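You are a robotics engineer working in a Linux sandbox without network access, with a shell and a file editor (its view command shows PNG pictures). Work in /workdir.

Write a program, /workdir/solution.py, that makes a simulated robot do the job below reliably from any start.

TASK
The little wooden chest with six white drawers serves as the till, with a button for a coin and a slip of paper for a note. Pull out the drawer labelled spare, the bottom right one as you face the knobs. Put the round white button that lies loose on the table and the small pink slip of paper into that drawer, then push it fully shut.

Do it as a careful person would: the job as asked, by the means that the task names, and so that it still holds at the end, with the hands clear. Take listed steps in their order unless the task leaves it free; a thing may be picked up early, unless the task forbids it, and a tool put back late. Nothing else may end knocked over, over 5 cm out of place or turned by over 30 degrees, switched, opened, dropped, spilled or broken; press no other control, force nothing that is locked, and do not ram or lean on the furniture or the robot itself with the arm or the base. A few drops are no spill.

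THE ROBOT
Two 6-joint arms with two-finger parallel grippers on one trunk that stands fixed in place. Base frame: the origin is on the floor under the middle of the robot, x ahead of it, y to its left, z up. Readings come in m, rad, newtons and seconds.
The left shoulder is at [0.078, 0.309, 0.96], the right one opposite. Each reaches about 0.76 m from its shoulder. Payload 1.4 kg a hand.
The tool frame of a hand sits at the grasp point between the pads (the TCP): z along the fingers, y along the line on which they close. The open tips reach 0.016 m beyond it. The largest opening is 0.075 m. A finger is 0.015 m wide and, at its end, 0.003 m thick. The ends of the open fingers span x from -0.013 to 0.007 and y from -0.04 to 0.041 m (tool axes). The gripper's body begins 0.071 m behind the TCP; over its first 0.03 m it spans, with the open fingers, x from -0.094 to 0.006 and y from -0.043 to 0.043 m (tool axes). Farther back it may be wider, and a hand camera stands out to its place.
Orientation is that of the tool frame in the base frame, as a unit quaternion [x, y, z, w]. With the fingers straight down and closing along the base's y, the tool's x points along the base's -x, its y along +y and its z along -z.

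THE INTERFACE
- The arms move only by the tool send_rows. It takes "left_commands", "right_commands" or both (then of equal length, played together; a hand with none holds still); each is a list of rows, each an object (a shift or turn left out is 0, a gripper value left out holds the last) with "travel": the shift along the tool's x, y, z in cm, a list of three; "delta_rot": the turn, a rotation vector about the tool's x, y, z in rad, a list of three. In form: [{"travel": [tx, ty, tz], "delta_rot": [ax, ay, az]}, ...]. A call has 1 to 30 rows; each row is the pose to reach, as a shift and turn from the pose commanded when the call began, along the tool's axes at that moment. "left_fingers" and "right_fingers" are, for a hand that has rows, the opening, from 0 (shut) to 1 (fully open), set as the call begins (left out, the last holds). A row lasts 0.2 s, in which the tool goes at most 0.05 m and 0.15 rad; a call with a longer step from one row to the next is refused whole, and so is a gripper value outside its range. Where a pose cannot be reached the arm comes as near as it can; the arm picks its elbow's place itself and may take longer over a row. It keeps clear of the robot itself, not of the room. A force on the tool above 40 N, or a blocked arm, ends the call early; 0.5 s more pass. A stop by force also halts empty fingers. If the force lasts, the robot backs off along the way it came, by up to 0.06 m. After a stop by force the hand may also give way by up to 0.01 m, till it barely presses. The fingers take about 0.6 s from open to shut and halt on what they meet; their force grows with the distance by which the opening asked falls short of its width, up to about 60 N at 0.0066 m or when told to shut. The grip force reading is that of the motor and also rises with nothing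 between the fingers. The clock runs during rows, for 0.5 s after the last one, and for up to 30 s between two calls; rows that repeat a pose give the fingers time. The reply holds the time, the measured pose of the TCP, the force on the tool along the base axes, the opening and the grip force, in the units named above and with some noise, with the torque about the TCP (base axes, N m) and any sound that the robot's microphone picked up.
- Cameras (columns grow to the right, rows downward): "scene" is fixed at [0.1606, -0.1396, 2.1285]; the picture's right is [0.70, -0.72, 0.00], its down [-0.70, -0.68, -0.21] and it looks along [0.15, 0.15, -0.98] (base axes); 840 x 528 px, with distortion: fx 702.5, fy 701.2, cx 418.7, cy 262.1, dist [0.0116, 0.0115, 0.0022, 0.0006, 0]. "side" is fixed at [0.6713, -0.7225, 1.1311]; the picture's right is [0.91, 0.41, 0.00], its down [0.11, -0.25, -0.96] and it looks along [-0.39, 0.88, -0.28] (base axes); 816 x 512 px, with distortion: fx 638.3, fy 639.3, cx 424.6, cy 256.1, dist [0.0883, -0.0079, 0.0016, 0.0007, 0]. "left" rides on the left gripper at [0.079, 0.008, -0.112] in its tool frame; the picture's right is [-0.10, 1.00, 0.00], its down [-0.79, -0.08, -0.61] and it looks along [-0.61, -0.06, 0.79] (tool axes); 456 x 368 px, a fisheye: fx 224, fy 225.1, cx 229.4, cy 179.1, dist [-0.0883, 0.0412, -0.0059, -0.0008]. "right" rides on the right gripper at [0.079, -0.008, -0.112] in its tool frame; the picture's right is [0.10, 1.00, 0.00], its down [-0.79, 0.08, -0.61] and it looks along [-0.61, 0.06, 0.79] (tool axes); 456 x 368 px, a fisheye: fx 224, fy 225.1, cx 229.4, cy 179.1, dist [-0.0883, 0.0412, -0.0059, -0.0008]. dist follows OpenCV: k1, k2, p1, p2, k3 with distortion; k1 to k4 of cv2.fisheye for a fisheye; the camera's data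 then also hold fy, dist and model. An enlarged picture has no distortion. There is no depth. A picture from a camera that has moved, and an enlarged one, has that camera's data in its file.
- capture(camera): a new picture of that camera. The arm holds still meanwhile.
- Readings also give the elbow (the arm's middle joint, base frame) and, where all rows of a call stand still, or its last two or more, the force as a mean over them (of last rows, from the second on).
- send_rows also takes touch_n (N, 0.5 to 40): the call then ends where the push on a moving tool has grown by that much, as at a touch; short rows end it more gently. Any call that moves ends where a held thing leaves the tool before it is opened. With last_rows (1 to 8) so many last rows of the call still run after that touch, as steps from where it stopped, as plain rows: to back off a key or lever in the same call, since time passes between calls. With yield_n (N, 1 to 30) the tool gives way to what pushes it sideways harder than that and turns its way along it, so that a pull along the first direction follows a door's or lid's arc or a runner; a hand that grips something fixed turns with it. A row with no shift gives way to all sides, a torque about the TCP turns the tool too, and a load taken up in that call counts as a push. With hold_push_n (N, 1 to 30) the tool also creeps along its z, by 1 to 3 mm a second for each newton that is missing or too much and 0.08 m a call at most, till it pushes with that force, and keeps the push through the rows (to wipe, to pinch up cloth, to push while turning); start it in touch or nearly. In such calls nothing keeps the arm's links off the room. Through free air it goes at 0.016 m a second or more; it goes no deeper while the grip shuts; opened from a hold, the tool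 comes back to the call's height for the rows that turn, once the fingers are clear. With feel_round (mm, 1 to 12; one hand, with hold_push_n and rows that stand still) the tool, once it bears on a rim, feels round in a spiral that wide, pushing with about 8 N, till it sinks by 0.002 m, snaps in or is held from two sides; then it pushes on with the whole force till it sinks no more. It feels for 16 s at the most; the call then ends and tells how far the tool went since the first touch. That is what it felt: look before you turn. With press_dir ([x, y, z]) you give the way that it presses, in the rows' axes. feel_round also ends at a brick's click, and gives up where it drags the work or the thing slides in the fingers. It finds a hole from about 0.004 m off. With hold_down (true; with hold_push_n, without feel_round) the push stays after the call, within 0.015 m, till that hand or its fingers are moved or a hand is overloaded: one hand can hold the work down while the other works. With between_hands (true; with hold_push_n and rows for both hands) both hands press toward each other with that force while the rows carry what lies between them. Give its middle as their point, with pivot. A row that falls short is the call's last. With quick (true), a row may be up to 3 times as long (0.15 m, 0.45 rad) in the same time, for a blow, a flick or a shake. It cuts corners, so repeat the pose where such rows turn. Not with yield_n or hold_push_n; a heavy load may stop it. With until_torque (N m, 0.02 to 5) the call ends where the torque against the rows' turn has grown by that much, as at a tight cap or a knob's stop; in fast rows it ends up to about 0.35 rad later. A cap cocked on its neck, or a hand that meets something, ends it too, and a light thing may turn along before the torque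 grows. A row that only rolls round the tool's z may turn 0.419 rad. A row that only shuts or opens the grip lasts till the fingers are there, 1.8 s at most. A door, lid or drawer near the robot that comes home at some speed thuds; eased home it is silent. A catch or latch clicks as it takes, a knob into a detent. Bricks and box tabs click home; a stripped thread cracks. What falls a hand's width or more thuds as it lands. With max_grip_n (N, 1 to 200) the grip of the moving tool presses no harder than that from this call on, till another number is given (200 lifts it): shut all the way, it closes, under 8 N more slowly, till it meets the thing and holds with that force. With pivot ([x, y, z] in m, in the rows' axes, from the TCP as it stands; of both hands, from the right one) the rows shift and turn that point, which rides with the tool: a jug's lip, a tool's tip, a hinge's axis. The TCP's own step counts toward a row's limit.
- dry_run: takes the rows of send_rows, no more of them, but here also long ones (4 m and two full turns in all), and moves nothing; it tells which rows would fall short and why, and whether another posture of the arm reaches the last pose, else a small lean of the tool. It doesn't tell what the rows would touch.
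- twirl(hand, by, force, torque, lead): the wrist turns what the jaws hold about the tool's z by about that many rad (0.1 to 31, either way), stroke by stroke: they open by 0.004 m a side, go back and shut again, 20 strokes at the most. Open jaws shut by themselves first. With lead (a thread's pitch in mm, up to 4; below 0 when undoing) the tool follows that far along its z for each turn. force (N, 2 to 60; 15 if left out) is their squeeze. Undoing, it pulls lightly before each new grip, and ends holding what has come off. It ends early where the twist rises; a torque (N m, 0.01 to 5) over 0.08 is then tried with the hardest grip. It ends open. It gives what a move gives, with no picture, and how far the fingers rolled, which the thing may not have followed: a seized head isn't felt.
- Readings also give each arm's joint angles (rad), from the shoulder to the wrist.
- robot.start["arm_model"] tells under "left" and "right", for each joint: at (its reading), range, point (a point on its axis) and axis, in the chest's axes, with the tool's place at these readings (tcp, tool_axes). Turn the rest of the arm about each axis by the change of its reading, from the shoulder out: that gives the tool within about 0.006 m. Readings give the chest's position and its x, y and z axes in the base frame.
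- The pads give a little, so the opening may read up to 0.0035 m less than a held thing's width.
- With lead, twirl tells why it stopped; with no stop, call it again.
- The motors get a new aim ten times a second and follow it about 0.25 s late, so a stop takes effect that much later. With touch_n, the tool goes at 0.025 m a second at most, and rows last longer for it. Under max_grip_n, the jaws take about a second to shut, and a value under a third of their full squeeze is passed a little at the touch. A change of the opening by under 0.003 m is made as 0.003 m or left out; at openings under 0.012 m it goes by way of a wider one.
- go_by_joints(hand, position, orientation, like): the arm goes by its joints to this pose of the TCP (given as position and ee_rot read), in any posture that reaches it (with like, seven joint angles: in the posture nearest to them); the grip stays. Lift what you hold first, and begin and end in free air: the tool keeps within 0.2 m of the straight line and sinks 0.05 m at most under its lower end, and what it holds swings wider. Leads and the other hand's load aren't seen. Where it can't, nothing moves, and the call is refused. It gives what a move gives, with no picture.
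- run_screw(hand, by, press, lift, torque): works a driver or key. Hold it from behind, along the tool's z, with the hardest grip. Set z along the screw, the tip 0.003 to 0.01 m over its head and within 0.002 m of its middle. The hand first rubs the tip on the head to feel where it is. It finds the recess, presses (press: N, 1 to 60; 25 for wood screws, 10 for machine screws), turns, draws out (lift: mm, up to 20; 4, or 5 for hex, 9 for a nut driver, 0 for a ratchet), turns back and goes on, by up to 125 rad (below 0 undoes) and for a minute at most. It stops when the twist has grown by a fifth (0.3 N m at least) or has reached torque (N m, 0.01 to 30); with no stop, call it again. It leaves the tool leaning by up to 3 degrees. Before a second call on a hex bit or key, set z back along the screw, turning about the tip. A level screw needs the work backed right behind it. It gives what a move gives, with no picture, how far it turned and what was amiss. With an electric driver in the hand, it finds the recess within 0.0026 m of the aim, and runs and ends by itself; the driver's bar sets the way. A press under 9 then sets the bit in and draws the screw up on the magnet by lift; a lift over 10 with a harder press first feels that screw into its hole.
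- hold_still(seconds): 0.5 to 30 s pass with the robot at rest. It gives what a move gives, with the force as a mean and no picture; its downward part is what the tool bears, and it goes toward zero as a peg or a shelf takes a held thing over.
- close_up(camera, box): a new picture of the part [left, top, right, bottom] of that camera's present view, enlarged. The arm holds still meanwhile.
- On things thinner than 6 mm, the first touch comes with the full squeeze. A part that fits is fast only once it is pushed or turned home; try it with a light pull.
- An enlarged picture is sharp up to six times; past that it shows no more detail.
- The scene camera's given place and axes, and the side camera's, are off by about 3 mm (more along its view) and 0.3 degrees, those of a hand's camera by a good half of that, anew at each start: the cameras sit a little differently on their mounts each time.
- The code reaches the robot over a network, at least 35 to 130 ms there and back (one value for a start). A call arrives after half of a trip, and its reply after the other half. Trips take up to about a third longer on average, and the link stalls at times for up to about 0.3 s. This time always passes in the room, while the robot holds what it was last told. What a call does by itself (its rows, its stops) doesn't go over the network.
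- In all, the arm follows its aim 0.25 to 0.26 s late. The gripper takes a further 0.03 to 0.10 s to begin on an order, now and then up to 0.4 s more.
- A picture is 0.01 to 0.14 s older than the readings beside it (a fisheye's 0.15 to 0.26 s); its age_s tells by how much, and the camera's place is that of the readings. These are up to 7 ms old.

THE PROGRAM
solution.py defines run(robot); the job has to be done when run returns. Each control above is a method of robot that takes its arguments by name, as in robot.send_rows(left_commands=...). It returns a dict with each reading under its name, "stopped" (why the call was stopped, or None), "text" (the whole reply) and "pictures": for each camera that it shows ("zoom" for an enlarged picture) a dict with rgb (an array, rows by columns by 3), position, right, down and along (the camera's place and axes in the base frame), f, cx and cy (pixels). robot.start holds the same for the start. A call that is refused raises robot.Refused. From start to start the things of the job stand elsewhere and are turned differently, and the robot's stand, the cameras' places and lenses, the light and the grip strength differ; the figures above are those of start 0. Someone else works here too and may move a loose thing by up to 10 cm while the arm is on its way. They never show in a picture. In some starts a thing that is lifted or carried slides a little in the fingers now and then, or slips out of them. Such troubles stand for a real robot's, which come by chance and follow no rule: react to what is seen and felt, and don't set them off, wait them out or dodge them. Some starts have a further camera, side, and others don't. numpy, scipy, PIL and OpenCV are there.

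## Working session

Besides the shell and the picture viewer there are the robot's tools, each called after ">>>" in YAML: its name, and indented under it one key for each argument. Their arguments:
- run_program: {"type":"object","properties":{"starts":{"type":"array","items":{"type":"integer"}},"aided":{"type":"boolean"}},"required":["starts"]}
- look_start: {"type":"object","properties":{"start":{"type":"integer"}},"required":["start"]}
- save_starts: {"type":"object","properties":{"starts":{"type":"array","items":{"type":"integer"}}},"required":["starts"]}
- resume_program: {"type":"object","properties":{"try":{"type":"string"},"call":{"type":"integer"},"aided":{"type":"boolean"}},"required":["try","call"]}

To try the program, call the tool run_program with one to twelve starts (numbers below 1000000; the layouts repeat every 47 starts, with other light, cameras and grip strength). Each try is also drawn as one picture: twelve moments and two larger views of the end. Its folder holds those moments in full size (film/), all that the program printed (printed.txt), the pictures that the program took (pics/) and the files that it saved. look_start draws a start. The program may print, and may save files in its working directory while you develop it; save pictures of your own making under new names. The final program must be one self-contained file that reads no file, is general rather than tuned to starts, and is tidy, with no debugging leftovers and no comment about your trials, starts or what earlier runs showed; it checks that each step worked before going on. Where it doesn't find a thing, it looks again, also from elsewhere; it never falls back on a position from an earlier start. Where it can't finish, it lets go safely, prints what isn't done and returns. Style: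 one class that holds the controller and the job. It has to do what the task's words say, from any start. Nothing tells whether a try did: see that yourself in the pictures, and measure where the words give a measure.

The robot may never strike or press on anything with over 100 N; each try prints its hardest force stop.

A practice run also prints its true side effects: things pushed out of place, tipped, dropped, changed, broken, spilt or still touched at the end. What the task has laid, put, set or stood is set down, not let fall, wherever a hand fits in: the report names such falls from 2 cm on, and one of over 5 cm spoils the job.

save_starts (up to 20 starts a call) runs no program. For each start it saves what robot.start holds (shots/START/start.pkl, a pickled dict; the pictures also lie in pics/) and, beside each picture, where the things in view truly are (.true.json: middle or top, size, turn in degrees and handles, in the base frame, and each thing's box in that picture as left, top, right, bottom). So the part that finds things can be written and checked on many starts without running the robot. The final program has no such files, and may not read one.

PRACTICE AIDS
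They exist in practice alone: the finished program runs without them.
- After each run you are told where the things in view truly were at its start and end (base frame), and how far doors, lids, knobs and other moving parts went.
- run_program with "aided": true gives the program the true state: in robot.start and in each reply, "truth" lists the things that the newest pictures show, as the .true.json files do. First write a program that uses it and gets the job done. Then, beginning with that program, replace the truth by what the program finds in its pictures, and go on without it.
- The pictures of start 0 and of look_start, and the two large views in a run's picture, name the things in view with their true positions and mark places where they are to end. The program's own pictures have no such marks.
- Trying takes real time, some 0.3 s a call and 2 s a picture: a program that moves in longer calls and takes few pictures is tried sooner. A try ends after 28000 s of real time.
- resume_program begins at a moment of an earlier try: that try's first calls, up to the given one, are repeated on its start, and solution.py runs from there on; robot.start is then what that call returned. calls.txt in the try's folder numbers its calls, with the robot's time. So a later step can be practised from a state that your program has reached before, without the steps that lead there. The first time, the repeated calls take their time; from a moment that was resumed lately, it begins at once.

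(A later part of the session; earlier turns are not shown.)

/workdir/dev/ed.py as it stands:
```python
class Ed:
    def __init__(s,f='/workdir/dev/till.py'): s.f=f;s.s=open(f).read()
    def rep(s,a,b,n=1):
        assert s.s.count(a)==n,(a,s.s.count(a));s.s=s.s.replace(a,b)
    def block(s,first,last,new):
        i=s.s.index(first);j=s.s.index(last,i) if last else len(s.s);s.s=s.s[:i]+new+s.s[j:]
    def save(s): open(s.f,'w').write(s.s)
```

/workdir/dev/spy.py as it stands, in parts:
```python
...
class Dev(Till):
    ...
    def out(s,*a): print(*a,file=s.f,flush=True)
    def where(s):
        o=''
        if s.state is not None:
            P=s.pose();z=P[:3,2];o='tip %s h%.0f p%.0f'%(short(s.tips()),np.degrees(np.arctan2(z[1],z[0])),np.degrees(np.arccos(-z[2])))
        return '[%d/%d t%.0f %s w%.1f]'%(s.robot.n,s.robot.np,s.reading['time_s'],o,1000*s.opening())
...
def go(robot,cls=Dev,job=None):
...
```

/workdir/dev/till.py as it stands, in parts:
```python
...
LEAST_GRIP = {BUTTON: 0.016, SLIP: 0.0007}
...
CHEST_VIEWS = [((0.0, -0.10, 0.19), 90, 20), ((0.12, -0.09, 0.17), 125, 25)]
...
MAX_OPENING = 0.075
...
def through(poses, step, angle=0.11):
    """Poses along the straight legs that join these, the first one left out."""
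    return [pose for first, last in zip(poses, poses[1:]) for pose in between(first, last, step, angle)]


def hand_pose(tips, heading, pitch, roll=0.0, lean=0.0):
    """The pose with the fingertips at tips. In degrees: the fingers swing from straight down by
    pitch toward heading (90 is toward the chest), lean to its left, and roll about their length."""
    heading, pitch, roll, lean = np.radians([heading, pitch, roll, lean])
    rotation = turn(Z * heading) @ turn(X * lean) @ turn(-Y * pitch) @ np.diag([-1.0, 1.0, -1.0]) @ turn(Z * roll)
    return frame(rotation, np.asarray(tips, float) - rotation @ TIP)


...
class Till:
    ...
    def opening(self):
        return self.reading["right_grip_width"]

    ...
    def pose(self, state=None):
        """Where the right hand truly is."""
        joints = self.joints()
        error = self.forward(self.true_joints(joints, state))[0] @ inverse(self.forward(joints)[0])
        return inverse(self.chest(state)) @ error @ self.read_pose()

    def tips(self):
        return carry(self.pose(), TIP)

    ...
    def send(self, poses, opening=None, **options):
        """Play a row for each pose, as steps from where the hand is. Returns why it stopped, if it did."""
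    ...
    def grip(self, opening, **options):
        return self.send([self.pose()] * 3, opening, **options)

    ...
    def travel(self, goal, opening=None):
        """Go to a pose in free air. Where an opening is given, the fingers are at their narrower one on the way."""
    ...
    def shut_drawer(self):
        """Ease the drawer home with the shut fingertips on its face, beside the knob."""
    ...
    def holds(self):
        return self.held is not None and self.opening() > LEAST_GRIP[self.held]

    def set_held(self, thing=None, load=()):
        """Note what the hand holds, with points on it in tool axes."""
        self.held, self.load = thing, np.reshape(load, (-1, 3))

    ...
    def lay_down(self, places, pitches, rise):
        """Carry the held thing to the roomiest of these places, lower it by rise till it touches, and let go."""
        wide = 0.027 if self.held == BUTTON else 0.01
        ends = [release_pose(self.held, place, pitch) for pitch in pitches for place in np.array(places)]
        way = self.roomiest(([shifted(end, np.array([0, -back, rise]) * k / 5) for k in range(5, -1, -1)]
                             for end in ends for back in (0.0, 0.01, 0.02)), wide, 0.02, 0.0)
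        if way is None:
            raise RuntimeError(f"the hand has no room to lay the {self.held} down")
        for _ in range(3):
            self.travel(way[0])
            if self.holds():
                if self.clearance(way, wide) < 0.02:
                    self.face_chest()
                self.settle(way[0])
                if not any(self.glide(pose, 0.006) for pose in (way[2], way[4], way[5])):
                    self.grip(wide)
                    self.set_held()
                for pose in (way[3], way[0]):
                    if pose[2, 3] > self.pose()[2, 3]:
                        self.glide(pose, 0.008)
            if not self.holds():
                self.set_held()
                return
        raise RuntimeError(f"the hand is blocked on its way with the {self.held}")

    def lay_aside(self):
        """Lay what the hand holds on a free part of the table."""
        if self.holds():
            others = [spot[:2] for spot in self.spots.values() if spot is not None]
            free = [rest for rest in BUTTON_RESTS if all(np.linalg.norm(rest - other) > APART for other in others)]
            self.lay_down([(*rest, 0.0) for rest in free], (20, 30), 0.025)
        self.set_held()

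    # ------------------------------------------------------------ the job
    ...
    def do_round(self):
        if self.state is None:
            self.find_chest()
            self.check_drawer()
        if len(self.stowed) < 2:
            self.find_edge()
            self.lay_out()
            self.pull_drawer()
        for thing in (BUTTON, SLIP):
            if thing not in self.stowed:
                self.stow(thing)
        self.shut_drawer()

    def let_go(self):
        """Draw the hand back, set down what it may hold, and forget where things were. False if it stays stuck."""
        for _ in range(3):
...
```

>>> run_program:
  starts: [209,998,1001,1013,1024,1033,1037]

```text
start 209: the program ran to its end; ended at 270 s after 215 calls; force stops 0; side effects: none; picture: runs/027_start209/film.png
truly, at the start (base frame, m): spare drawer middle [0.495, 0.065, 0.782], slid to 0.0 (shut 0.0, open 0.095); button middle [0.583, 0.019, 0.762], turned -64.0 degrees; pink offcut of collage paper middle [0.311, 0.071, 0.761], its own corners [[0.312, 0.042, 0.76], [0.337, 0.085, 0.76], [0.311, 0.1, 0.76], [0.286, 0.057, 0.76]], 100% lying open; papered torso middle [0.206, 0.553, 0.766], turned -45.0 degrees; brown offcut of collage paper middle [0.318, 0.58, 0.761], its own corners [[0.298, 0.558, 0.76], [0.346, 0.573, 0.76], [0.337, 0.602, 0.76], [0.29, 0.587, 0.76]], 100% lying open; white torso middle [0.153, 0.606, 0.766], turned -45.0 degrees; pearl flourish middle [0.265, 0.647, 0.762], turned -45.0 degrees; buds drawer middle [0.348, 0.212, 0.838], slid to 0.0 (shut 0.0, open 0.095); pearl flourish middle [0.236, 0.676, 0.762], turned -45.0 degrees; buttons drawer middle [0.495, 0.065, 0.838], slid to 0.0 (shut 0.0, open 0.095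); flourish card middle [0.222, 0.69, 0.76], turned -45.0 degrees; rhinestone flourish middle [0.207, 0.704, 0.762], turned -45.0 degrees; bare torso middle [0.1, 0.659, 0.766], turned -45.0 degrees; blossoms drawer middle [0.421, 0.139, 0.838], slid to 0.0 (shut 0.0, open 0.095); glue sticks drawer middle [0.348, 0.212, 0.782], slid to 0.0 (shut 0.0, open 0.095); white lace strip middle [0.268, 0.736, 0.761], its own corners [[0.198, 0.794, 0.76], [0.313, 0.657, 0.76], [0.338, 0.678, 0.76], [0.223, 0.814, 0.761]], 100% lying open
truly, at the end (base frame, m): spare drawer middle [0.495, 0.065, 0.782], slid to 0.0 (shut 0.0, open 0.095); button middle [0.499, 0.07, 0.773], turned -106.0 degrees; pink offcut of collage paper middle [0.51, 0.064, 0.774], its own corners [[0.503, 0.036, 0.771], [0.537, 0.072, 0.771], [0.516, 0.093, 0.775], [0.482, 0.056, 0.776]], 100% lying open; buttons drawer middle [0.495, 0.065, 0.838], slid to 0.0 (shut 0.0, open 0.095); blossoms drawer middle [0.421, 0.139, 0.838], slid to 0.0 (shut 0.0, open 0.095); cameos drawer middle [0.421, 0.139, 0.782], slid to 0.0 (shut 0.0, open 0.095); papered torso middle [0.206, 0.553, 0.766], turned -45.0 degrees; trim chest middle [0.435, 0.152, 0.819], turned -45.0 degrees; white paper rose middle [0.662, 0.054, 0.772], turned -180.0 degrees; brown offcut of collage paper middle [0.318, 0.58, 0.761], its own corners [[0.298, 0.558, 0.76], [0.346, 0.573, 0.76], [0.337, 0.602, 0.76], [0.29, 0.587, 0.76]], 100% lying open; white paper rose middle [0.696, 0.019, 0.772], turned -82.0 degrees; white torso middle [0.153, 0.606, 0.766], turned -45.0 degrees; pearl flourish middle [0.265, 0.647, 0.762], turned -45.0 degrees; green rose tray middle [0.696, 0.053, 0.767], turned -45.0 degrees; buds drawer middle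 [0.348, 0.212, 0.838], slid to 0.0 (shut 0.0, open 0.095); white paper rose middle [0.697, 0.088, 0.772], turned -126.0 degrees
truly, parts that move: spare drawer slides from 0 (shut) to 95 (open) mm: 0 at the start, 0 to 95 on the way, 0 at the end; buds drawer slides from 0 (shut) to 95 (open) mm: 0 at the start, 0 to 0 on the way, 0 at the end; buttons drawer slides from 0 (shut) to 95 (open) mm: 0 at the start, 0 to 0 on the way, 0 at the end; blossoms drawer slides from 0 (shut) to 95 (open) mm: 0 at the start, 0 to 0 on the way, 0 at the end; glue sticks drawer slides from 0 (shut) to 95 (open) mm: 0 at the start, 0 to 0 on the way, 0 at the end; cameos drawer slides from 0 (shut) to 95 (open) mm: 0 at the start, 0 to 0 on the way, 0 at the end
Done: the button and the slip are in the drawer, and it is shut.

start 998: the program ran to its end; ended at 282 s after 212 calls; force stops 0; side effects: none; picture: runs/027_start998/film.png
truly, at the start (base frame, m): spare drawer middle [0.495, 0.065, 0.782], slid to 0.0 (shut 0.0, open 0.095); button middle [0.433, 0.027, 0.762], turned -133.0 degrees; pink offcut of collage paper middle [0.311, 0.071, 0.761], its own corners [[0.312, 0.042, 0.76], [0.337, 0.085, 0.76], [0.311, 0.1, 0.76], [0.286, 0.057, 0.76]], 100% lying open; buds drawer middle [0.348, 0.212, 0.838], slid to 0.0 (shut 0.0, open 0.095); blossoms drawer middle [0.421, 0.138, 0.838], slid to 0.0 (shut 0.0, open 0.095); trim chest middle [0.435, 0.152, 0.819], turned -45.0 degrees; glue sticks drawer middle [0.348, 0.212, 0.782], slid to 0.0 (shut 0.0, open 0.095); cameos drawer middle [0.421, 0.138, 0.782], slid to 0.0 (shut 0.0, open 0.095); buttons drawer middle [0.495, 0.065, 0.838], slid to 0.0 (shut 0.0, open 0.095); pearl-trimmed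 dress form middle [0.616, 0.35, 0.872], turned -57.0 degrees; peach-rose dress form middle [0.539, 0.396, 0.779], turned -38.0 degrees; white paper rose middle [0.662, 0.053, 0.772], turned -180.0 degrees; kraft paper sheet middle [0.57, 0.414, 0.761], its own corners [[0.253, 0.433, 0.76], [0.599, 0.087, 0.76], [0.896, 0.385, 0.76], [0.552, 0.73, 0.76]], 100% lying open
truly, at the end (base frame, m): spare drawer middle [0.495, 0.065, 0.782], slid to 0.0 (shut 0.0, open 0.095); button middle [0.497, 0.067, 0.773], turned -160.0 degrees; pink offcut of collage paper middle [0.51, 0.067, 0.774], its own corners [[0.503, 0.038, 0.774], [0.538, 0.074, 0.771], [0.517, 0.095, 0.773], [0.482, 0.059, 0.776]], 100% lying open; buttons drawer middle [0.495, 0.065, 0.838], slid to 0.0 (shut 0.0, open 0.095); blossoms drawer middle [0.421, 0.138, 0.838], slid to 0.0 (shut 0.0, open 0.095); cameos drawer middle [0.421, 0.138, 0.782], slid to 0.0 (shut 0.0, open 0.095); trim chest middle [0.435, 0.152, 0.819], turned -45.0 degrees; papered torso middle [0.206, 0.553, 0.766], turned -45.0 degrees; white paper rose middle [0.662, 0.053, 0.772], turned -180.0 degrees; white paper rose middle [0.696, 0.019, 0.772], turned -82.0 degrees; brown offcut of collage paper middle [0.318, 0.58, 0.761], its own corners [[0.299, 0.558, 0.76], [0.346, 0.573, 0.76], [0.338, 0.601, 0.76], [0.29, 0.587, 0.76]], 100% lying open; buds drawer middle [0.348, 0.212, 0.838], slid to 0.0 (shut 0.0, open 0.095); green rose tray middle [0.697, 0.053, 0.767], turned -45.0 degrees; white torso middle [0.153, 0.606, 0.766], turned -45.0 degrees; pearl flourish middle [0.266, 0.646, 0.762], turned -45.0 degrees; white paper rose middle [0.697, 0.088, 0.772], turned -126.0 degrees
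truly, parts that move: spare drawer slides from 0 (shut) to 95 (open) mm: 0 at the start, 0 to 95 on the way, 0 at the end; buds drawer slides from 0 (shut) to 95 (open) mm: 0 at the start, 0 to 0 on the way, 0 at the end; blossoms drawer slides from 0 (shut) to 95 (open) mm: 0 at the start, 0 to 0 on the way, 0 at the end; glue sticks drawer slides from 0 (shut) to 95 (open) mm: 0 at the start, 0 to 0 on the way, 0 at the end; cameos drawer slides from 0 (shut) to 95 (open) mm: 0 at the start, 0 to 0 on the way, 0 at the end; buttons drawer slides from 0 (shut) to 95 (open) mm: 0 at the start, 0 to 0 on the way, 0 at the end
Done: the button and the slip are in the drawer, and it is shut.

start 1001: the program ran to its end; ended at 295 s after 232 calls; force stops 0; side effects: none; picture: runs/027_start1001/film.png
truly, at the start (base frame, m): spare drawer middle [0.495, 0.065, 0.782], slid to 0.0 (shut 0.0, open 0.095); button middle [0.487, -0.044, 0.762], turned -171.0 degrees; pink offcut of collage paper middle [0.311, 0.071, 0.761], its own corners [[0.312, 0.042, 0.76], [0.337, 0.085, 0.76], [0.311, 0.1, 0.76], [0.286, 0.057, 0.76]], 100% lying open; buds drawer middle [0.348, 0.212, 0.838], slid to 0.0 (shut 0.0, open 0.095); blossoms drawer middle [0.421, 0.139, 0.838], slid to 0.0 (shut 0.0, open 0.095); glue sticks drawer middle [0.348, 0.212, 0.782], slid to 0.0 (shut 0.0, open 0.095); trim chest middle [0.435, 0.152, 0.819], turned -45.0 degrees; cameos drawer middle [0.421, 0.139, 0.782], slid to 0.0 (shut 0.0, open 0.095); buttons drawer middle [0.495, 0.065, 0.838], slid to 0.0 (shut 0.0, open 0.095); pearl-trimmed dress form middle [0.616, 0.35, 0.872], turned -57.0 degrees; peach-rose dress form middle [0.539, 0.396, 0.779], turned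 -38.0 degrees; kraft paper sheet middle [0.569, 0.415, 0.761], its own corners [[0.253, 0.433, 0.76], [0.599, 0.088, 0.76], [0.896, 0.386, 0.76], [0.551, 0.73, 0.76]], 100% lying open; white paper rose middle [0.662, 0.054, 0.772], turned -180.0 degrees
truly, at the end (base frame, m): spare drawer middle [0.495, 0.065, 0.782], slid to 0.0 (shut 0.0, open 0.095); button middle [0.499, 0.068, 0.773], turned 50.0 degrees; pink offcut of collage paper middle [0.509, 0.071, 0.774], its own corners [[0.503, 0.042, 0.774], [0.536, 0.079, 0.772], [0.514, 0.099, 0.773], [0.481, 0.062, 0.775]], 100% lying open; buttons drawer middle [0.495, 0.065, 0.838], slid to 0.0 (shut 0.0, open 0.095); blossoms drawer middle [0.421, 0.139, 0.838], slid to 0.0 (shut 0.0, open 0.095); cameos drawer middle [0.421, 0.139, 0.782], slid to 0.0 (shut 0.0, open 0.095); trim chest middle [0.435, 0.152, 0.819], turned -45.0 degrees; papered torso middle [0.206, 0.553, 0.766], turned -45.0 degrees; white paper rose middle [0.662, 0.054, 0.772], turned -180.0 degrees; brown offcut of collage paper middle [0.318, 0.58, 0.761], its own corners [[0.298, 0.558, 0.76], [0.346, 0.573, 0.76], [0.337, 0.602, 0.76], [0.29, 0.587, 0.76]], 100% lying open; white paper rose middle [0.696, 0.019, 0.772], turned -82.0 degrees; buds drawer middle [0.348, 0.212, 0.838], slid to 0.0 (shut 0.0, open 0.095); green rose tray middle [0.696, 0.053, 0.767], turned -45.0 degrees; white torso middle [0.153, 0.606, 0.766], turned -45.0 degrees; pearl flourish middle [0.265, 0.647, 0.762], turned -45.0 degrees; white paper rose middle [0.697, 0.088, 0.772], turned -126.0 degrees
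truly, parts that move: spare drawer slides from 0 (shut) to 95 (open) mm: 0 at the start, 0 to 92.3 on the way, 0 at the end; buds drawer slides from 0 (shut) to 95 (open) mm: 0 at the start, 0 to 0 on the way, 0 at the end; blossoms drawer slides from 0 (shut) to 95 (open) mm: 0 at the start, 0 to 0 on the way, 0 at the end; glue sticks drawer slides from 0 (shut) to 95 (open) mm: 0 at the start, 0 to 0 on the way, 0 at the end; cameos drawer slides from 0 (shut) to 95 (open) mm: 0 at the start, 0 to 0 on the way, 0 at the end; buttons drawer slides from 0 (shut) to 95 (open) mm: 0 at the start, 0 to 0 on the way, 0 at the end
Done: the button and the slip are in the drawer, and it is shut.

start 1013: the program ran to its end; ended at 250 s after 192 calls; force stops 0; side effects: none; picture: runs/027_start1013/film.png
truly, at the start (base frame, m): spare drawer middle [0.459, 0.03, 0.782], slid to 0.0 (shut 0.0, open 0.095); button middle [0.539, -0.028, 0.762], turned -75.0 degrees; pink offcut of collage paper middle [0.276, 0.035, 0.761], its own corners [[0.276, 0.006, 0.76], [0.301, 0.05, 0.76], [0.275, 0.065, 0.76], [0.25, 0.021, 0.76]], 100% lying open; brown offcut of collage paper middle [0.283, 0.545, 0.761], its own corners [[0.263, 0.523, 0.76], [0.311, 0.538, 0.76], [0.302, 0.566, 0.76], [0.254, 0.552, 0.76]], 100% lying open; papered torso middle [0.171, 0.517, 0.766], turned -45.0 degrees; pearl flourish middle [0.23, 0.611, 0.762], turned -45.0 degrees; buttons drawer middle [0.459, 0.03, 0.838], slid to 0.0 (shut 0.0, open 0.095); white torso middle [0.118, 0.57, 0.766], turned -45.0 degrees; pearl flourish middle [0.201, 0.64, 0.762], turned -45.0 degrees; blossoms drawer middle [0.386, 0.103, 0.838], slid to 0.0 (shut 0.0, open 0.095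); flourish card middle [0.187, 0.654, 0.76], turned -45.0 degrees; buds drawer middle [0.312, 0.177, 0.838], slid to 0.0 (shut 0.0, open 0.095); rhinestone flourish middle [0.172, 0.669, 0.762], turned -45.0 degrees; peach-rose dress form middle [0.503, 0.361, 0.779], turned -38.0 degrees; white lace strip middle [0.233, 0.7, 0.761], its own corners [[0.163, 0.758, 0.76], [0.278, 0.622, 0.76], [0.303, 0.642, 0.76], [0.187, 0.779, 0.761]], 100% lying open; trim chest middle [0.399, 0.117, 0.819], turned -45.0 degrees
truly, at the end (base frame, m): spare drawer middle [0.46, 0.03, 0.782], slid to -0.0 (shut 0.0, open 0.095); button middle [0.46, 0.03, 0.773], turned -83.0 degrees; pink offcut of collage paper middle [0.475, 0.028, 0.774], its own corners [[0.468, 0.0, 0.771], [0.504, 0.035, 0.771], [0.482, 0.056, 0.773], [0.447, 0.021, 0.775]], 100% lying open; buttons drawer middle [0.46, 0.03, 0.838], slid to 0.0 (shut 0.0, open 0.095); blossoms drawer middle [0.386, 0.103, 0.838], slid to 0.0 (shut 0.0, open 0.095); cameos drawer middle [0.386, 0.103, 0.782], slid to 0.0 (shut 0.0, open 0.095); brown offcut of collage paper middle [0.283, 0.545, 0.761], its own corners [[0.263, 0.523, 0.76], [0.311, 0.538, 0.76], [0.302, 0.566, 0.76], [0.254, 0.552, 0.76]], 100% lying open; trim chest middle [0.4, 0.117, 0.819], turned -45.0 degrees; papered torso middle [0.171, 0.517, 0.766], turned -45.0 degrees; white paper rose middle [0.627, 0.018, 0.772], turned -180.0 degrees; white paper rose middle [0.66, -0.016, 0.772], turned -82.0 degrees; pearl flourish middle [0.23, 0.611, 0.762], turned -45.0 degrees; green rose tray middle [0.661, 0.018, 0.767], turned -45.0 degrees; white torso middle [0.118, 0.57, 0.766], turned -45.0 degrees; pearl flourish middle [0.201, 0.64, 0.762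], turned -45.0 degrees; white paper rose middle [0.661, 0.053, 0.772], turned -126.0 degrees
truly, parts that move: spare drawer slides from 0 (shut) to 95 (open) mm: 0 at the start, 0 to 93.3 on the way, -0 at the end; buttons drawer slides from 0 (shut) to 95 (open) mm: 0 at the start, 0 to 0 on the way, 0 at the end; blossoms drawer slides from 0 (shut) to 95 (open) mm: 0 at the start, 0 to 0 on the way, 0 at the end; buds drawer slides from 0 (shut) to 95 (open) mm: 0 at the start, 0 to 0 on the way, 0 at the end; cameos drawer slides from 0 (shut) to 95 (open) mm: 0 at the start, 0 to 0 on the way, 0 at the end; glue sticks drawer slides from 0 (shut) to 95 (open) mm: 0 at the start, 0 to 0 on the way, 0 at the end
Done: the button and the slip are in the drawer, and it is shut.

start 1024: the program ran to its end; ended at 240 s after 189 calls; force stops 0; side effects: none; picture: runs/027_start1024/film.png
truly, at the start (base frame, m): spare drawer middle [0.459, 0.03, 0.782], slid to 0.0 (shut 0.0, open 0.095); button middle [0.535, -0.025, 0.762], turned 148.0 degrees; pink offcut of collage paper middle [0.276, 0.035, 0.761], its own corners [[0.276, 0.006, 0.76], [0.301, 0.05, 0.76], [0.275, 0.065, 0.76], [0.25, 0.021, 0.76]], 100% lying open; brown offcut of collage paper middle [0.283, 0.544, 0.761], its own corners [[0.263, 0.523, 0.76], [0.311, 0.537, 0.76], [0.302, 0.566, 0.76], [0.255, 0.552, 0.76]], 100% lying open; papered torso middle [0.171, 0.517, 0.766], turned -45.0 degrees; buttons drawer middle [0.459, 0.03, 0.838], slid to 0.0 (shut 0.0, open 0.095); pearl flourish middle [0.23, 0.611, 0.762], turned -45.0 degrees; blossoms drawer middle [0.386, 0.103, 0.838], slid to 0.0 (shut 0.0, open 0.095); white torso middle [0.118,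 0.57, 0.766], turned -45.0 degrees; pearl flourish middle [0.201, 0.64, 0.762], turned -45.0 degrees; flourish card middle [0.187, 0.654, 0.76], turned -45.0 degrees; trim chest middle [0.4, 0.117, 0.819], turned -45.0 degrees; buds drawer middle [0.312, 0.177, 0.838], slid to 0.0 (shut 0.0, open 0.095); cameos drawer middle [0.386, 0.103, 0.782], slid to 0.0 (shut 0.0, open 0.095); rhinestone flourish middle [0.172, 0.669, 0.762], turned -45.0 degrees; peach-rose dress form middle [0.504, 0.361, 0.779], turned -38.0 degrees
truly, at the end (base frame, m): spare drawer middle [0.46, 0.03, 0.782], slid to -0.0 (shut 0.0, open 0.095); button middle [0.459, 0.029, 0.773], turned 147.0 degrees; pink offcut of collage paper middle [0.474, 0.035, 0.774], its own corners [[0.469, 0.006, 0.774], [0.501, 0.044, 0.771], [0.478, 0.063, 0.772], [0.446, 0.025, 0.776]], 100% lying open; buttons drawer middle [0.46, 0.03, 0.838], slid to 0.0 (shut 0.0, open 0.095); blossoms drawer middle [0.386, 0.103, 0.838], slid to 0.0 (shut 0.0, open 0.095); cameos drawer middle [0.386, 0.103, 0.782], slid to 0.0 (shut 0.0, open 0.095); brown offcut of collage paper middle [0.283, 0.544, 0.761], its own corners [[0.263, 0.523, 0.76], [0.311, 0.537, 0.76], [0.302, 0.566, 0.76], [0.255, 0.552, 0.76]], 100% lying open; trim chest middle [0.4, 0.117, 0.819], turned -45.0 degrees; papered torso middle [0.171, 0.517, 0.766], turned -45.0 degrees; white paper rose middle [0.627, 0.018, 0.772], turned -180.0 degrees; white paper rose middle [0.66, -0.016, 0.772], turned -82.0 degrees; pearl flourish middle [0.23, 0.611, 0.762], turned -45.0 degrees; white torso middle [0.118, 0.57, 0.766], turned -45.0 degrees; green rose tray middle [0.661, 0.018, 0.767], turned -45.0 degrees; pearl flourish middle [0.201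, 0.64, 0.762], turned -45.0 degrees; white paper rose middle [0.661, 0.053, 0.772], turned -126.0 degrees
truly, parts that move: spare drawer slides from 0 (shut) to 95 (open) mm: 0 at the start, 0 to 94.2 on the way, -0 at the end; buttons drawer slides from 0 (shut) to 95 (open) mm: 0 at the start, 0 to 0 on the way, 0 at the end; blossoms drawer slides from 0 (shut) to 95 (open) mm: 0 at the start, 0 to 0 on the way, 0 at the end; buds drawer slides from 0 (shut) to 95 (open) mm: 0 at the start, 0 to 0 on the way, 0 at the end; cameos drawer slides from 0 (shut) to 95 (open) mm: 0 at the start, 0 to 0 on the way, 0 at the end; glue sticks drawer slides from 0 (shut) to 95 (open) mm: 0 at the start, 0 to 0 on the way, 0 at the end
Done: the button and the slip are in the drawer, and it is shut.

start 1033: the program ran to its end; ended at 250 s after 199 calls; force stops 0; side effects: none; picture: runs/027_start1033/film.png
truly, at the start (base frame, m): spare drawer middle [0.424, 0.065, 0.782], slid to 0.0 (shut 0.0, open 0.095); button middle [0.534, -0.002, 0.762], turned 154.0 degrees; pink offcut of collage paper middle [0.24, 0.071, 0.761], its own corners [[0.241, 0.042, 0.76], [0.266, 0.085, 0.76], [0.24, 0.1, 0.76], [0.215, 0.057, 0.76]], 100% lying open; buds drawer middle [0.277, 0.212, 0.838], slid to 0.0 (shut 0.0, open 0.095); blossoms drawer middle [0.351, 0.138, 0.838], slid to 0.0 (shut 0.0, open 0.095); trim chest middle [0.364, 0.152, 0.819], turned -45.0 degrees; glue sticks drawer middle [0.277, 0.212, 0.782], slid to 0.0 (shut 0.0, open 0.095); cameos drawer middle [0.351, 0.138, 0.782], slid to 0.0 (shut 0.0, open 0.095); buttons drawer middle [0.424, 0.065, 0.838], slid to 0.0 (shut 0.0, open 0.095); pearl-trimmed dress form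 middle [0.546, 0.35, 0.872], turned -57.0 degrees; peach-rose dress form middle [0.468, 0.396, 0.779], turned -38.0 degrees; white paper rose middle [0.592, 0.053, 0.772], turned -180.0 degrees; kraft paper sheet middle [0.499, 0.414, 0.761], its own corners [[0.183, 0.433, 0.76], [0.528, 0.087, 0.76], [0.826, 0.385, 0.76], [0.481, 0.73, 0.76]], 100% lying open; white paper rose middle [0.626, 0.088, 0.772], turned -126.0 degrees; green rose tray middle [0.626, 0.053, 0.767], turned -45.0 degrees; white paper rose middle [0.625, 0.019, 0.772], turned -82.0 degrees
truly, at the end (base frame, m): spare drawer middle [0.424, 0.065, 0.782], slid to 0.0 (shut 0.0, open 0.095); button middle [0.423, 0.066, 0.773], turned 148.0 degrees; pink offcut of collage paper middle [0.435, 0.067, 0.774], its own corners [[0.428, 0.039, 0.774], [0.464, 0.074, 0.771], [0.443, 0.095, 0.773], [0.407, 0.06, 0.776]], 100% lying open; buttons drawer middle [0.424, 0.065, 0.838], slid to 0.0001 (shut 0.0, open 0.095); blossoms drawer middle [0.35, 0.138, 0.838], slid to 0.0 (shut 0.0, open 0.095); cameos drawer middle [0.35, 0.138, 0.782], slid to 0.0 (shut 0.0, open 0.095); trim chest middle [0.364, 0.152, 0.819], turned -45.0 degrees; white paper rose middle [0.592, 0.053, 0.772], turned -180.0 degrees; brown offcut of collage paper middle [0.247, 0.58, 0.761], its own corners [[0.228, 0.558, 0.76], [0.276, 0.573, 0.76], [0.267, 0.601, 0.76], [0.219, 0.587, 0.76]], 100% lying open; white paper rose middle [0.625, 0.019, 0.772], turned -82.0 degrees; buds drawer middle [0.277, 0.212, 0.838], slid to 0.0 (shut 0.0, open 0.095); papered torso middle [0.136, 0.553, 0.766], turned -45.0 degrees; green rose tray middle [0.626, 0.053, 0.767], turned -45.0 degrees; peach-rose dress form middle [0.468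, 0.396, 0.779], turned -38.0 degrees; white paper rose middle [0.626, 0.088, 0.772], turned -126.0 degrees; pearl-trimmed dress form middle [0.546, 0.35, 0.872], turned -57.0 degrees
truly, parts that move: spare drawer slides from 0 (shut) to 95 (open) mm: 0 at the start, 0 to 95 on the way, 0 at the end; buds drawer slides from 0 (shut) to 95 (open) mm: 0 at the start, 0 to 0 on the way, 0 at the end; blossoms drawer slides from 0 (shut) to 95 (open) mm: 0 at the start, 0 to 0 on the way, 0 at the end; glue sticks drawer slides from 0 (shut) to 95 (open) mm: 0 at the start, 0 to 0 on the way, 0 at the end; cameos drawer slides from 0 (shut) to 95 (open) mm: 0 at the start, 0 to 0 on the way, 0 at the end; buttons drawer slides from 0 (shut) to 95 (open) mm: 0 at the start, 0 to 0.1 on the way, 0.1 at the end
Done: the button and the slip are in the drawer, and it is shut.

start 1037: the program ran to its end; ended at 251 s after 191 calls; force stops 0; side effects: none; picture: runs/027_start1037/film.png
truly, at the start (base frame, m): spare drawer middle [0.459, 0.03, 0.782], slid to 0.0 (shut 0.0, open 0.095); button middle [0.317, -0.1, 0.762], turned 159.0 degrees; pink offcut of collage paper middle [0.276, 0.035, 0.761], its own corners [[0.276, 0.006, 0.76], [0.301, 0.05, 0.76], [0.275, 0.065, 0.76], [0.25, 0.021, 0.76]], 100% lying open; buds drawer middle [0.312, 0.177, 0.838], slid to 0.0 (shut 0.0, open 0.095); blossoms drawer middle [0.386, 0.103, 0.838], slid to 0.0 (shut 0.0, open 0.095); trim chest middle [0.4, 0.117, 0.819], turned -45.0 degrees; glue sticks drawer middle [0.312, 0.177, 0.782], slid to 0.0 (shut 0.0, open 0.095); cameos drawer middle [0.386, 0.103, 0.782], slid to 0.0 (shut 0.0, open 0.095); buttons drawer middle [0.459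, 0.03, 0.838], slid to 0.0 (shut 0.0, open 0.095); pearl-trimmed dress form middle [0.581, 0.314, 0.872], turned -57.0 degrees; peach-rose dress form middle [0.504, 0.361, 0.779], turned -38.0 degrees; white paper rose middle [0.627, 0.018, 0.772], turned -180.0 degrees
truly, at the end (base frame, m): spare drawer middle [0.459, 0.03, 0.782], slid to 0.0 (shut 0.0, open 0.095); button middle [0.476, 0.052, 0.773], turned 141.0 degrees; pink offcut of collage paper middle [0.472, 0.031, 0.774], its own corners [[0.467, 0.003, 0.771], [0.5, 0.04, 0.774], [0.477, 0.06, 0.775], [0.444, 0.023, 0.772]], 100% lying open; buttons drawer middle [0.459, 0.03, 0.838], slid to 0.0 (shut 0.0, open 0.095); blossoms drawer middle [0.386, 0.103, 0.838], slid to 0.0 (shut 0.0, open 0.095); cameos drawer middle [0.386, 0.103, 0.782], slid to 0.0 (shut 0.0, open 0.095); trim chest middle [0.4, 0.117, 0.819], turned -45.0 degrees; brown offcut of collage paper middle [0.283, 0.544, 0.761], its own corners [[0.263, 0.523, 0.76], [0.311, 0.537, 0.76], [0.302, 0.566, 0.76], [0.255, 0.552, 0.76]], 100% lying open; papered torso middle [0.171, 0.517, 0.766], turned -45.0 degrees; white paper rose middle [0.627, 0.018, 0.772], turned -180.0 degrees; white paper rose middle [0.66, -0.016, 0.772], turned -82.0 degrees; pearl flourish middle [0.23, 0.611, 0.762], turned -45.0 degrees; green rose tray middle [0.661, 0.018, 0.767], turned -45.0 degrees; white torso middle [0.118, 0.57, 0.766], turned -45.0 degrees; buds drawer middle [0.312, 0.177, 0.838], slid to 0.0 (shut 0.0, open 0.095); white paper rose middle [0.661, 0.053, 0.772], turned -126.0 degrees
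truly, parts that move: spare drawer slides from 0 (shut) to 95 (open) mm: 0 at the start, 0 to 93.6 on the way, 0 at the end; buds drawer slides from 0 (shut) to 95 (open) mm: 0 at the start, 0 to 0 on the way, 0 at the end; blossoms drawer slides from 0 (shut) to 95 (open) mm: 0 at the start, 0 to 0 on the way, 0 at the end; glue sticks drawer slides from 0 (shut) to 95 (open) mm: 0 at the start, 0 to 0 on the way, 0 at the end; cameos drawer slides from 0 (shut) to 95 (open) mm: 0 at the start, 0 to 0 on the way, 0 at the end; buttons drawer slides from 0 (shut) to 95 (open) mm: 0 at the start, 0 to 0 on the way, 0 at the end
Done: the button and the slip are in the drawer, and it is shut.
```

View /workdir/runs/027_start1037/film.png

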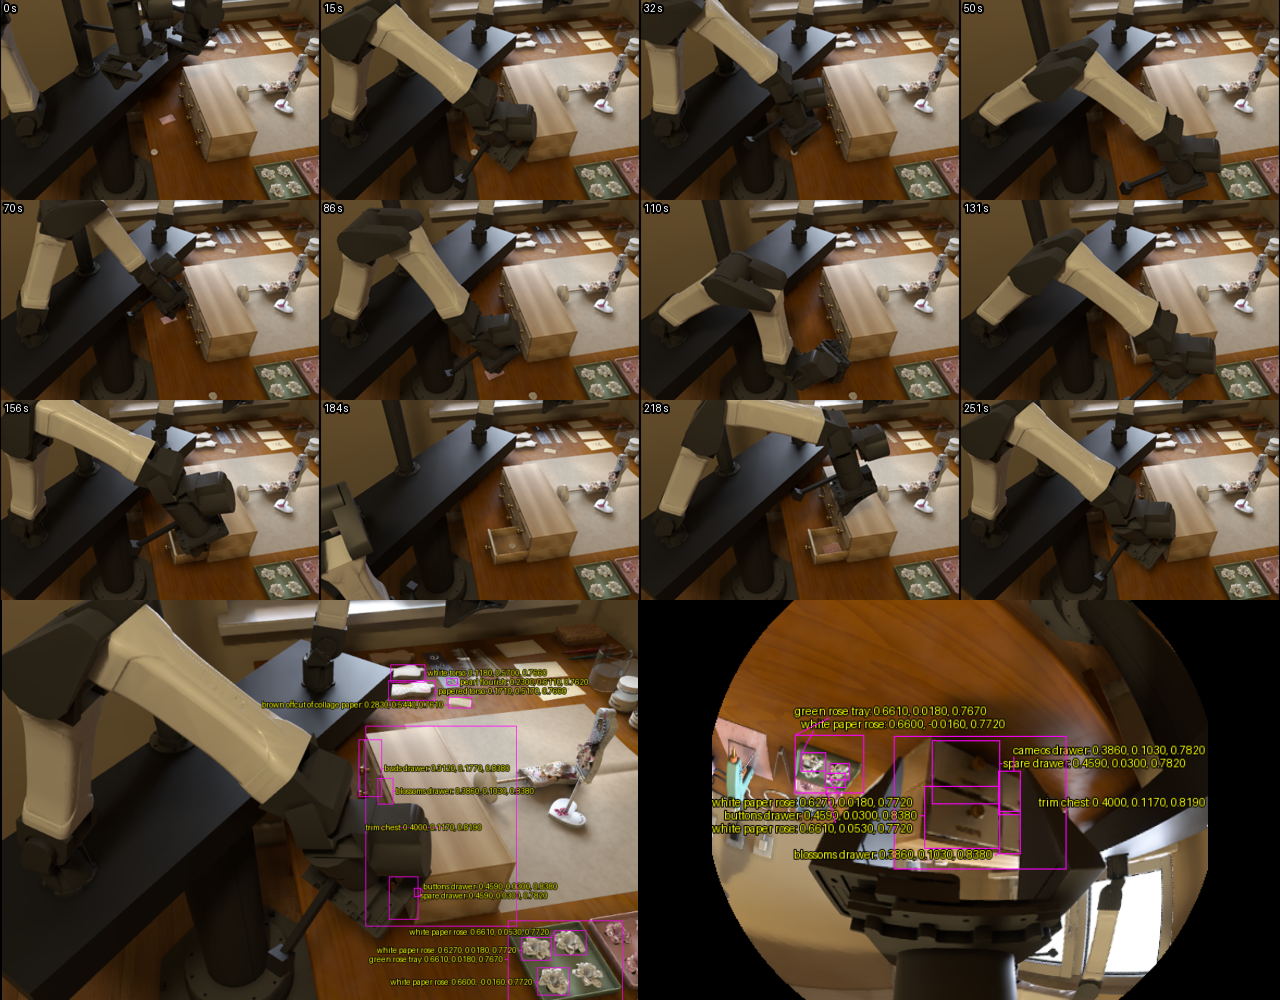

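```bash
cd /workdir; ls runs/027_start1037; ls runs/027_start1037/pics | tail -4; grep -v -E "^[0-9]+ [0-9.]+ s [a-z_]+$" runs/027_*/calls.txt | head
```

```text
calls.txt
film
film.png
pics
printed.txt
solution.py
222_zoom.json
222_zoom.png
223_zoom.json
223_zoom.png
```

```bash
cd /workdir; cat > /tmp/e.py <<'EOF'
import sys;sys.path.insert(0,'/workdir/dev')
from ed import Ed
e=Ed()
e.rep('''        return self.held is not None and self.opening() > LEAST_GRIP[self.held]
''','''        """Whether the thing that the hand took is still between the fingers."""
        if self.held is not None and self.opening() <= LEAST_GRIP[self.held]:
            print(f"The hand has lost the {self.held}; looking for it.")
            self.set_held()
        return self.held is not None
''')
e.rep('''            if not self.holds():
                self.set_held()
                return
''','''            if not self.holds():
                return
''')
e.rep('''(20, 30), 0.025)
        self.set_held()
''','''(20, 30), 0.025)
''')
e.rep('''                    return
            self.set_held()
''','''                    return
''')
e.rep('''        self.shut_drawer()

''','''        self.shut_drawer()
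        self.travel(hand_pose(*CHEST_VIEWS[1]), MAX_OPENING)

''')
e.save()
EOF
python3 /tmp/e.py; cat > solution.py <<'EOF'
import sys;sys.path.insert(0,'/workdir/dev')
from spy import *
class Drop(Dev):
    dropped=()
    def follow(s,corners,**o):
        if s.held and s.held not in s.dropped and s.drawn>0 and 'lay_down' in s.stack:
            s.dropped+=(s.held,)
            rng=np.random.default_rng(int(1e6*abs(s.reading['right_position'][0]))+len(s.dropped))
            P=through([s.pose(),*corners],0.02);k=int(rng.uniform(.25,.8)*len(P))
            for i in range(0,k,25): s.send(P[i:min(k,i+25)])
            s.out('DROP',s.held,s.where());print('drop',s.held,(1000*s.tips()).round())
            s.grip(s.opening()+0.015);s.grip(0.0)
            return 'the held thing left the tool'
        return super().follow(corners,**o)
def run(robot): go(robot,Drop)
EOF
```

```text
(no output)
```

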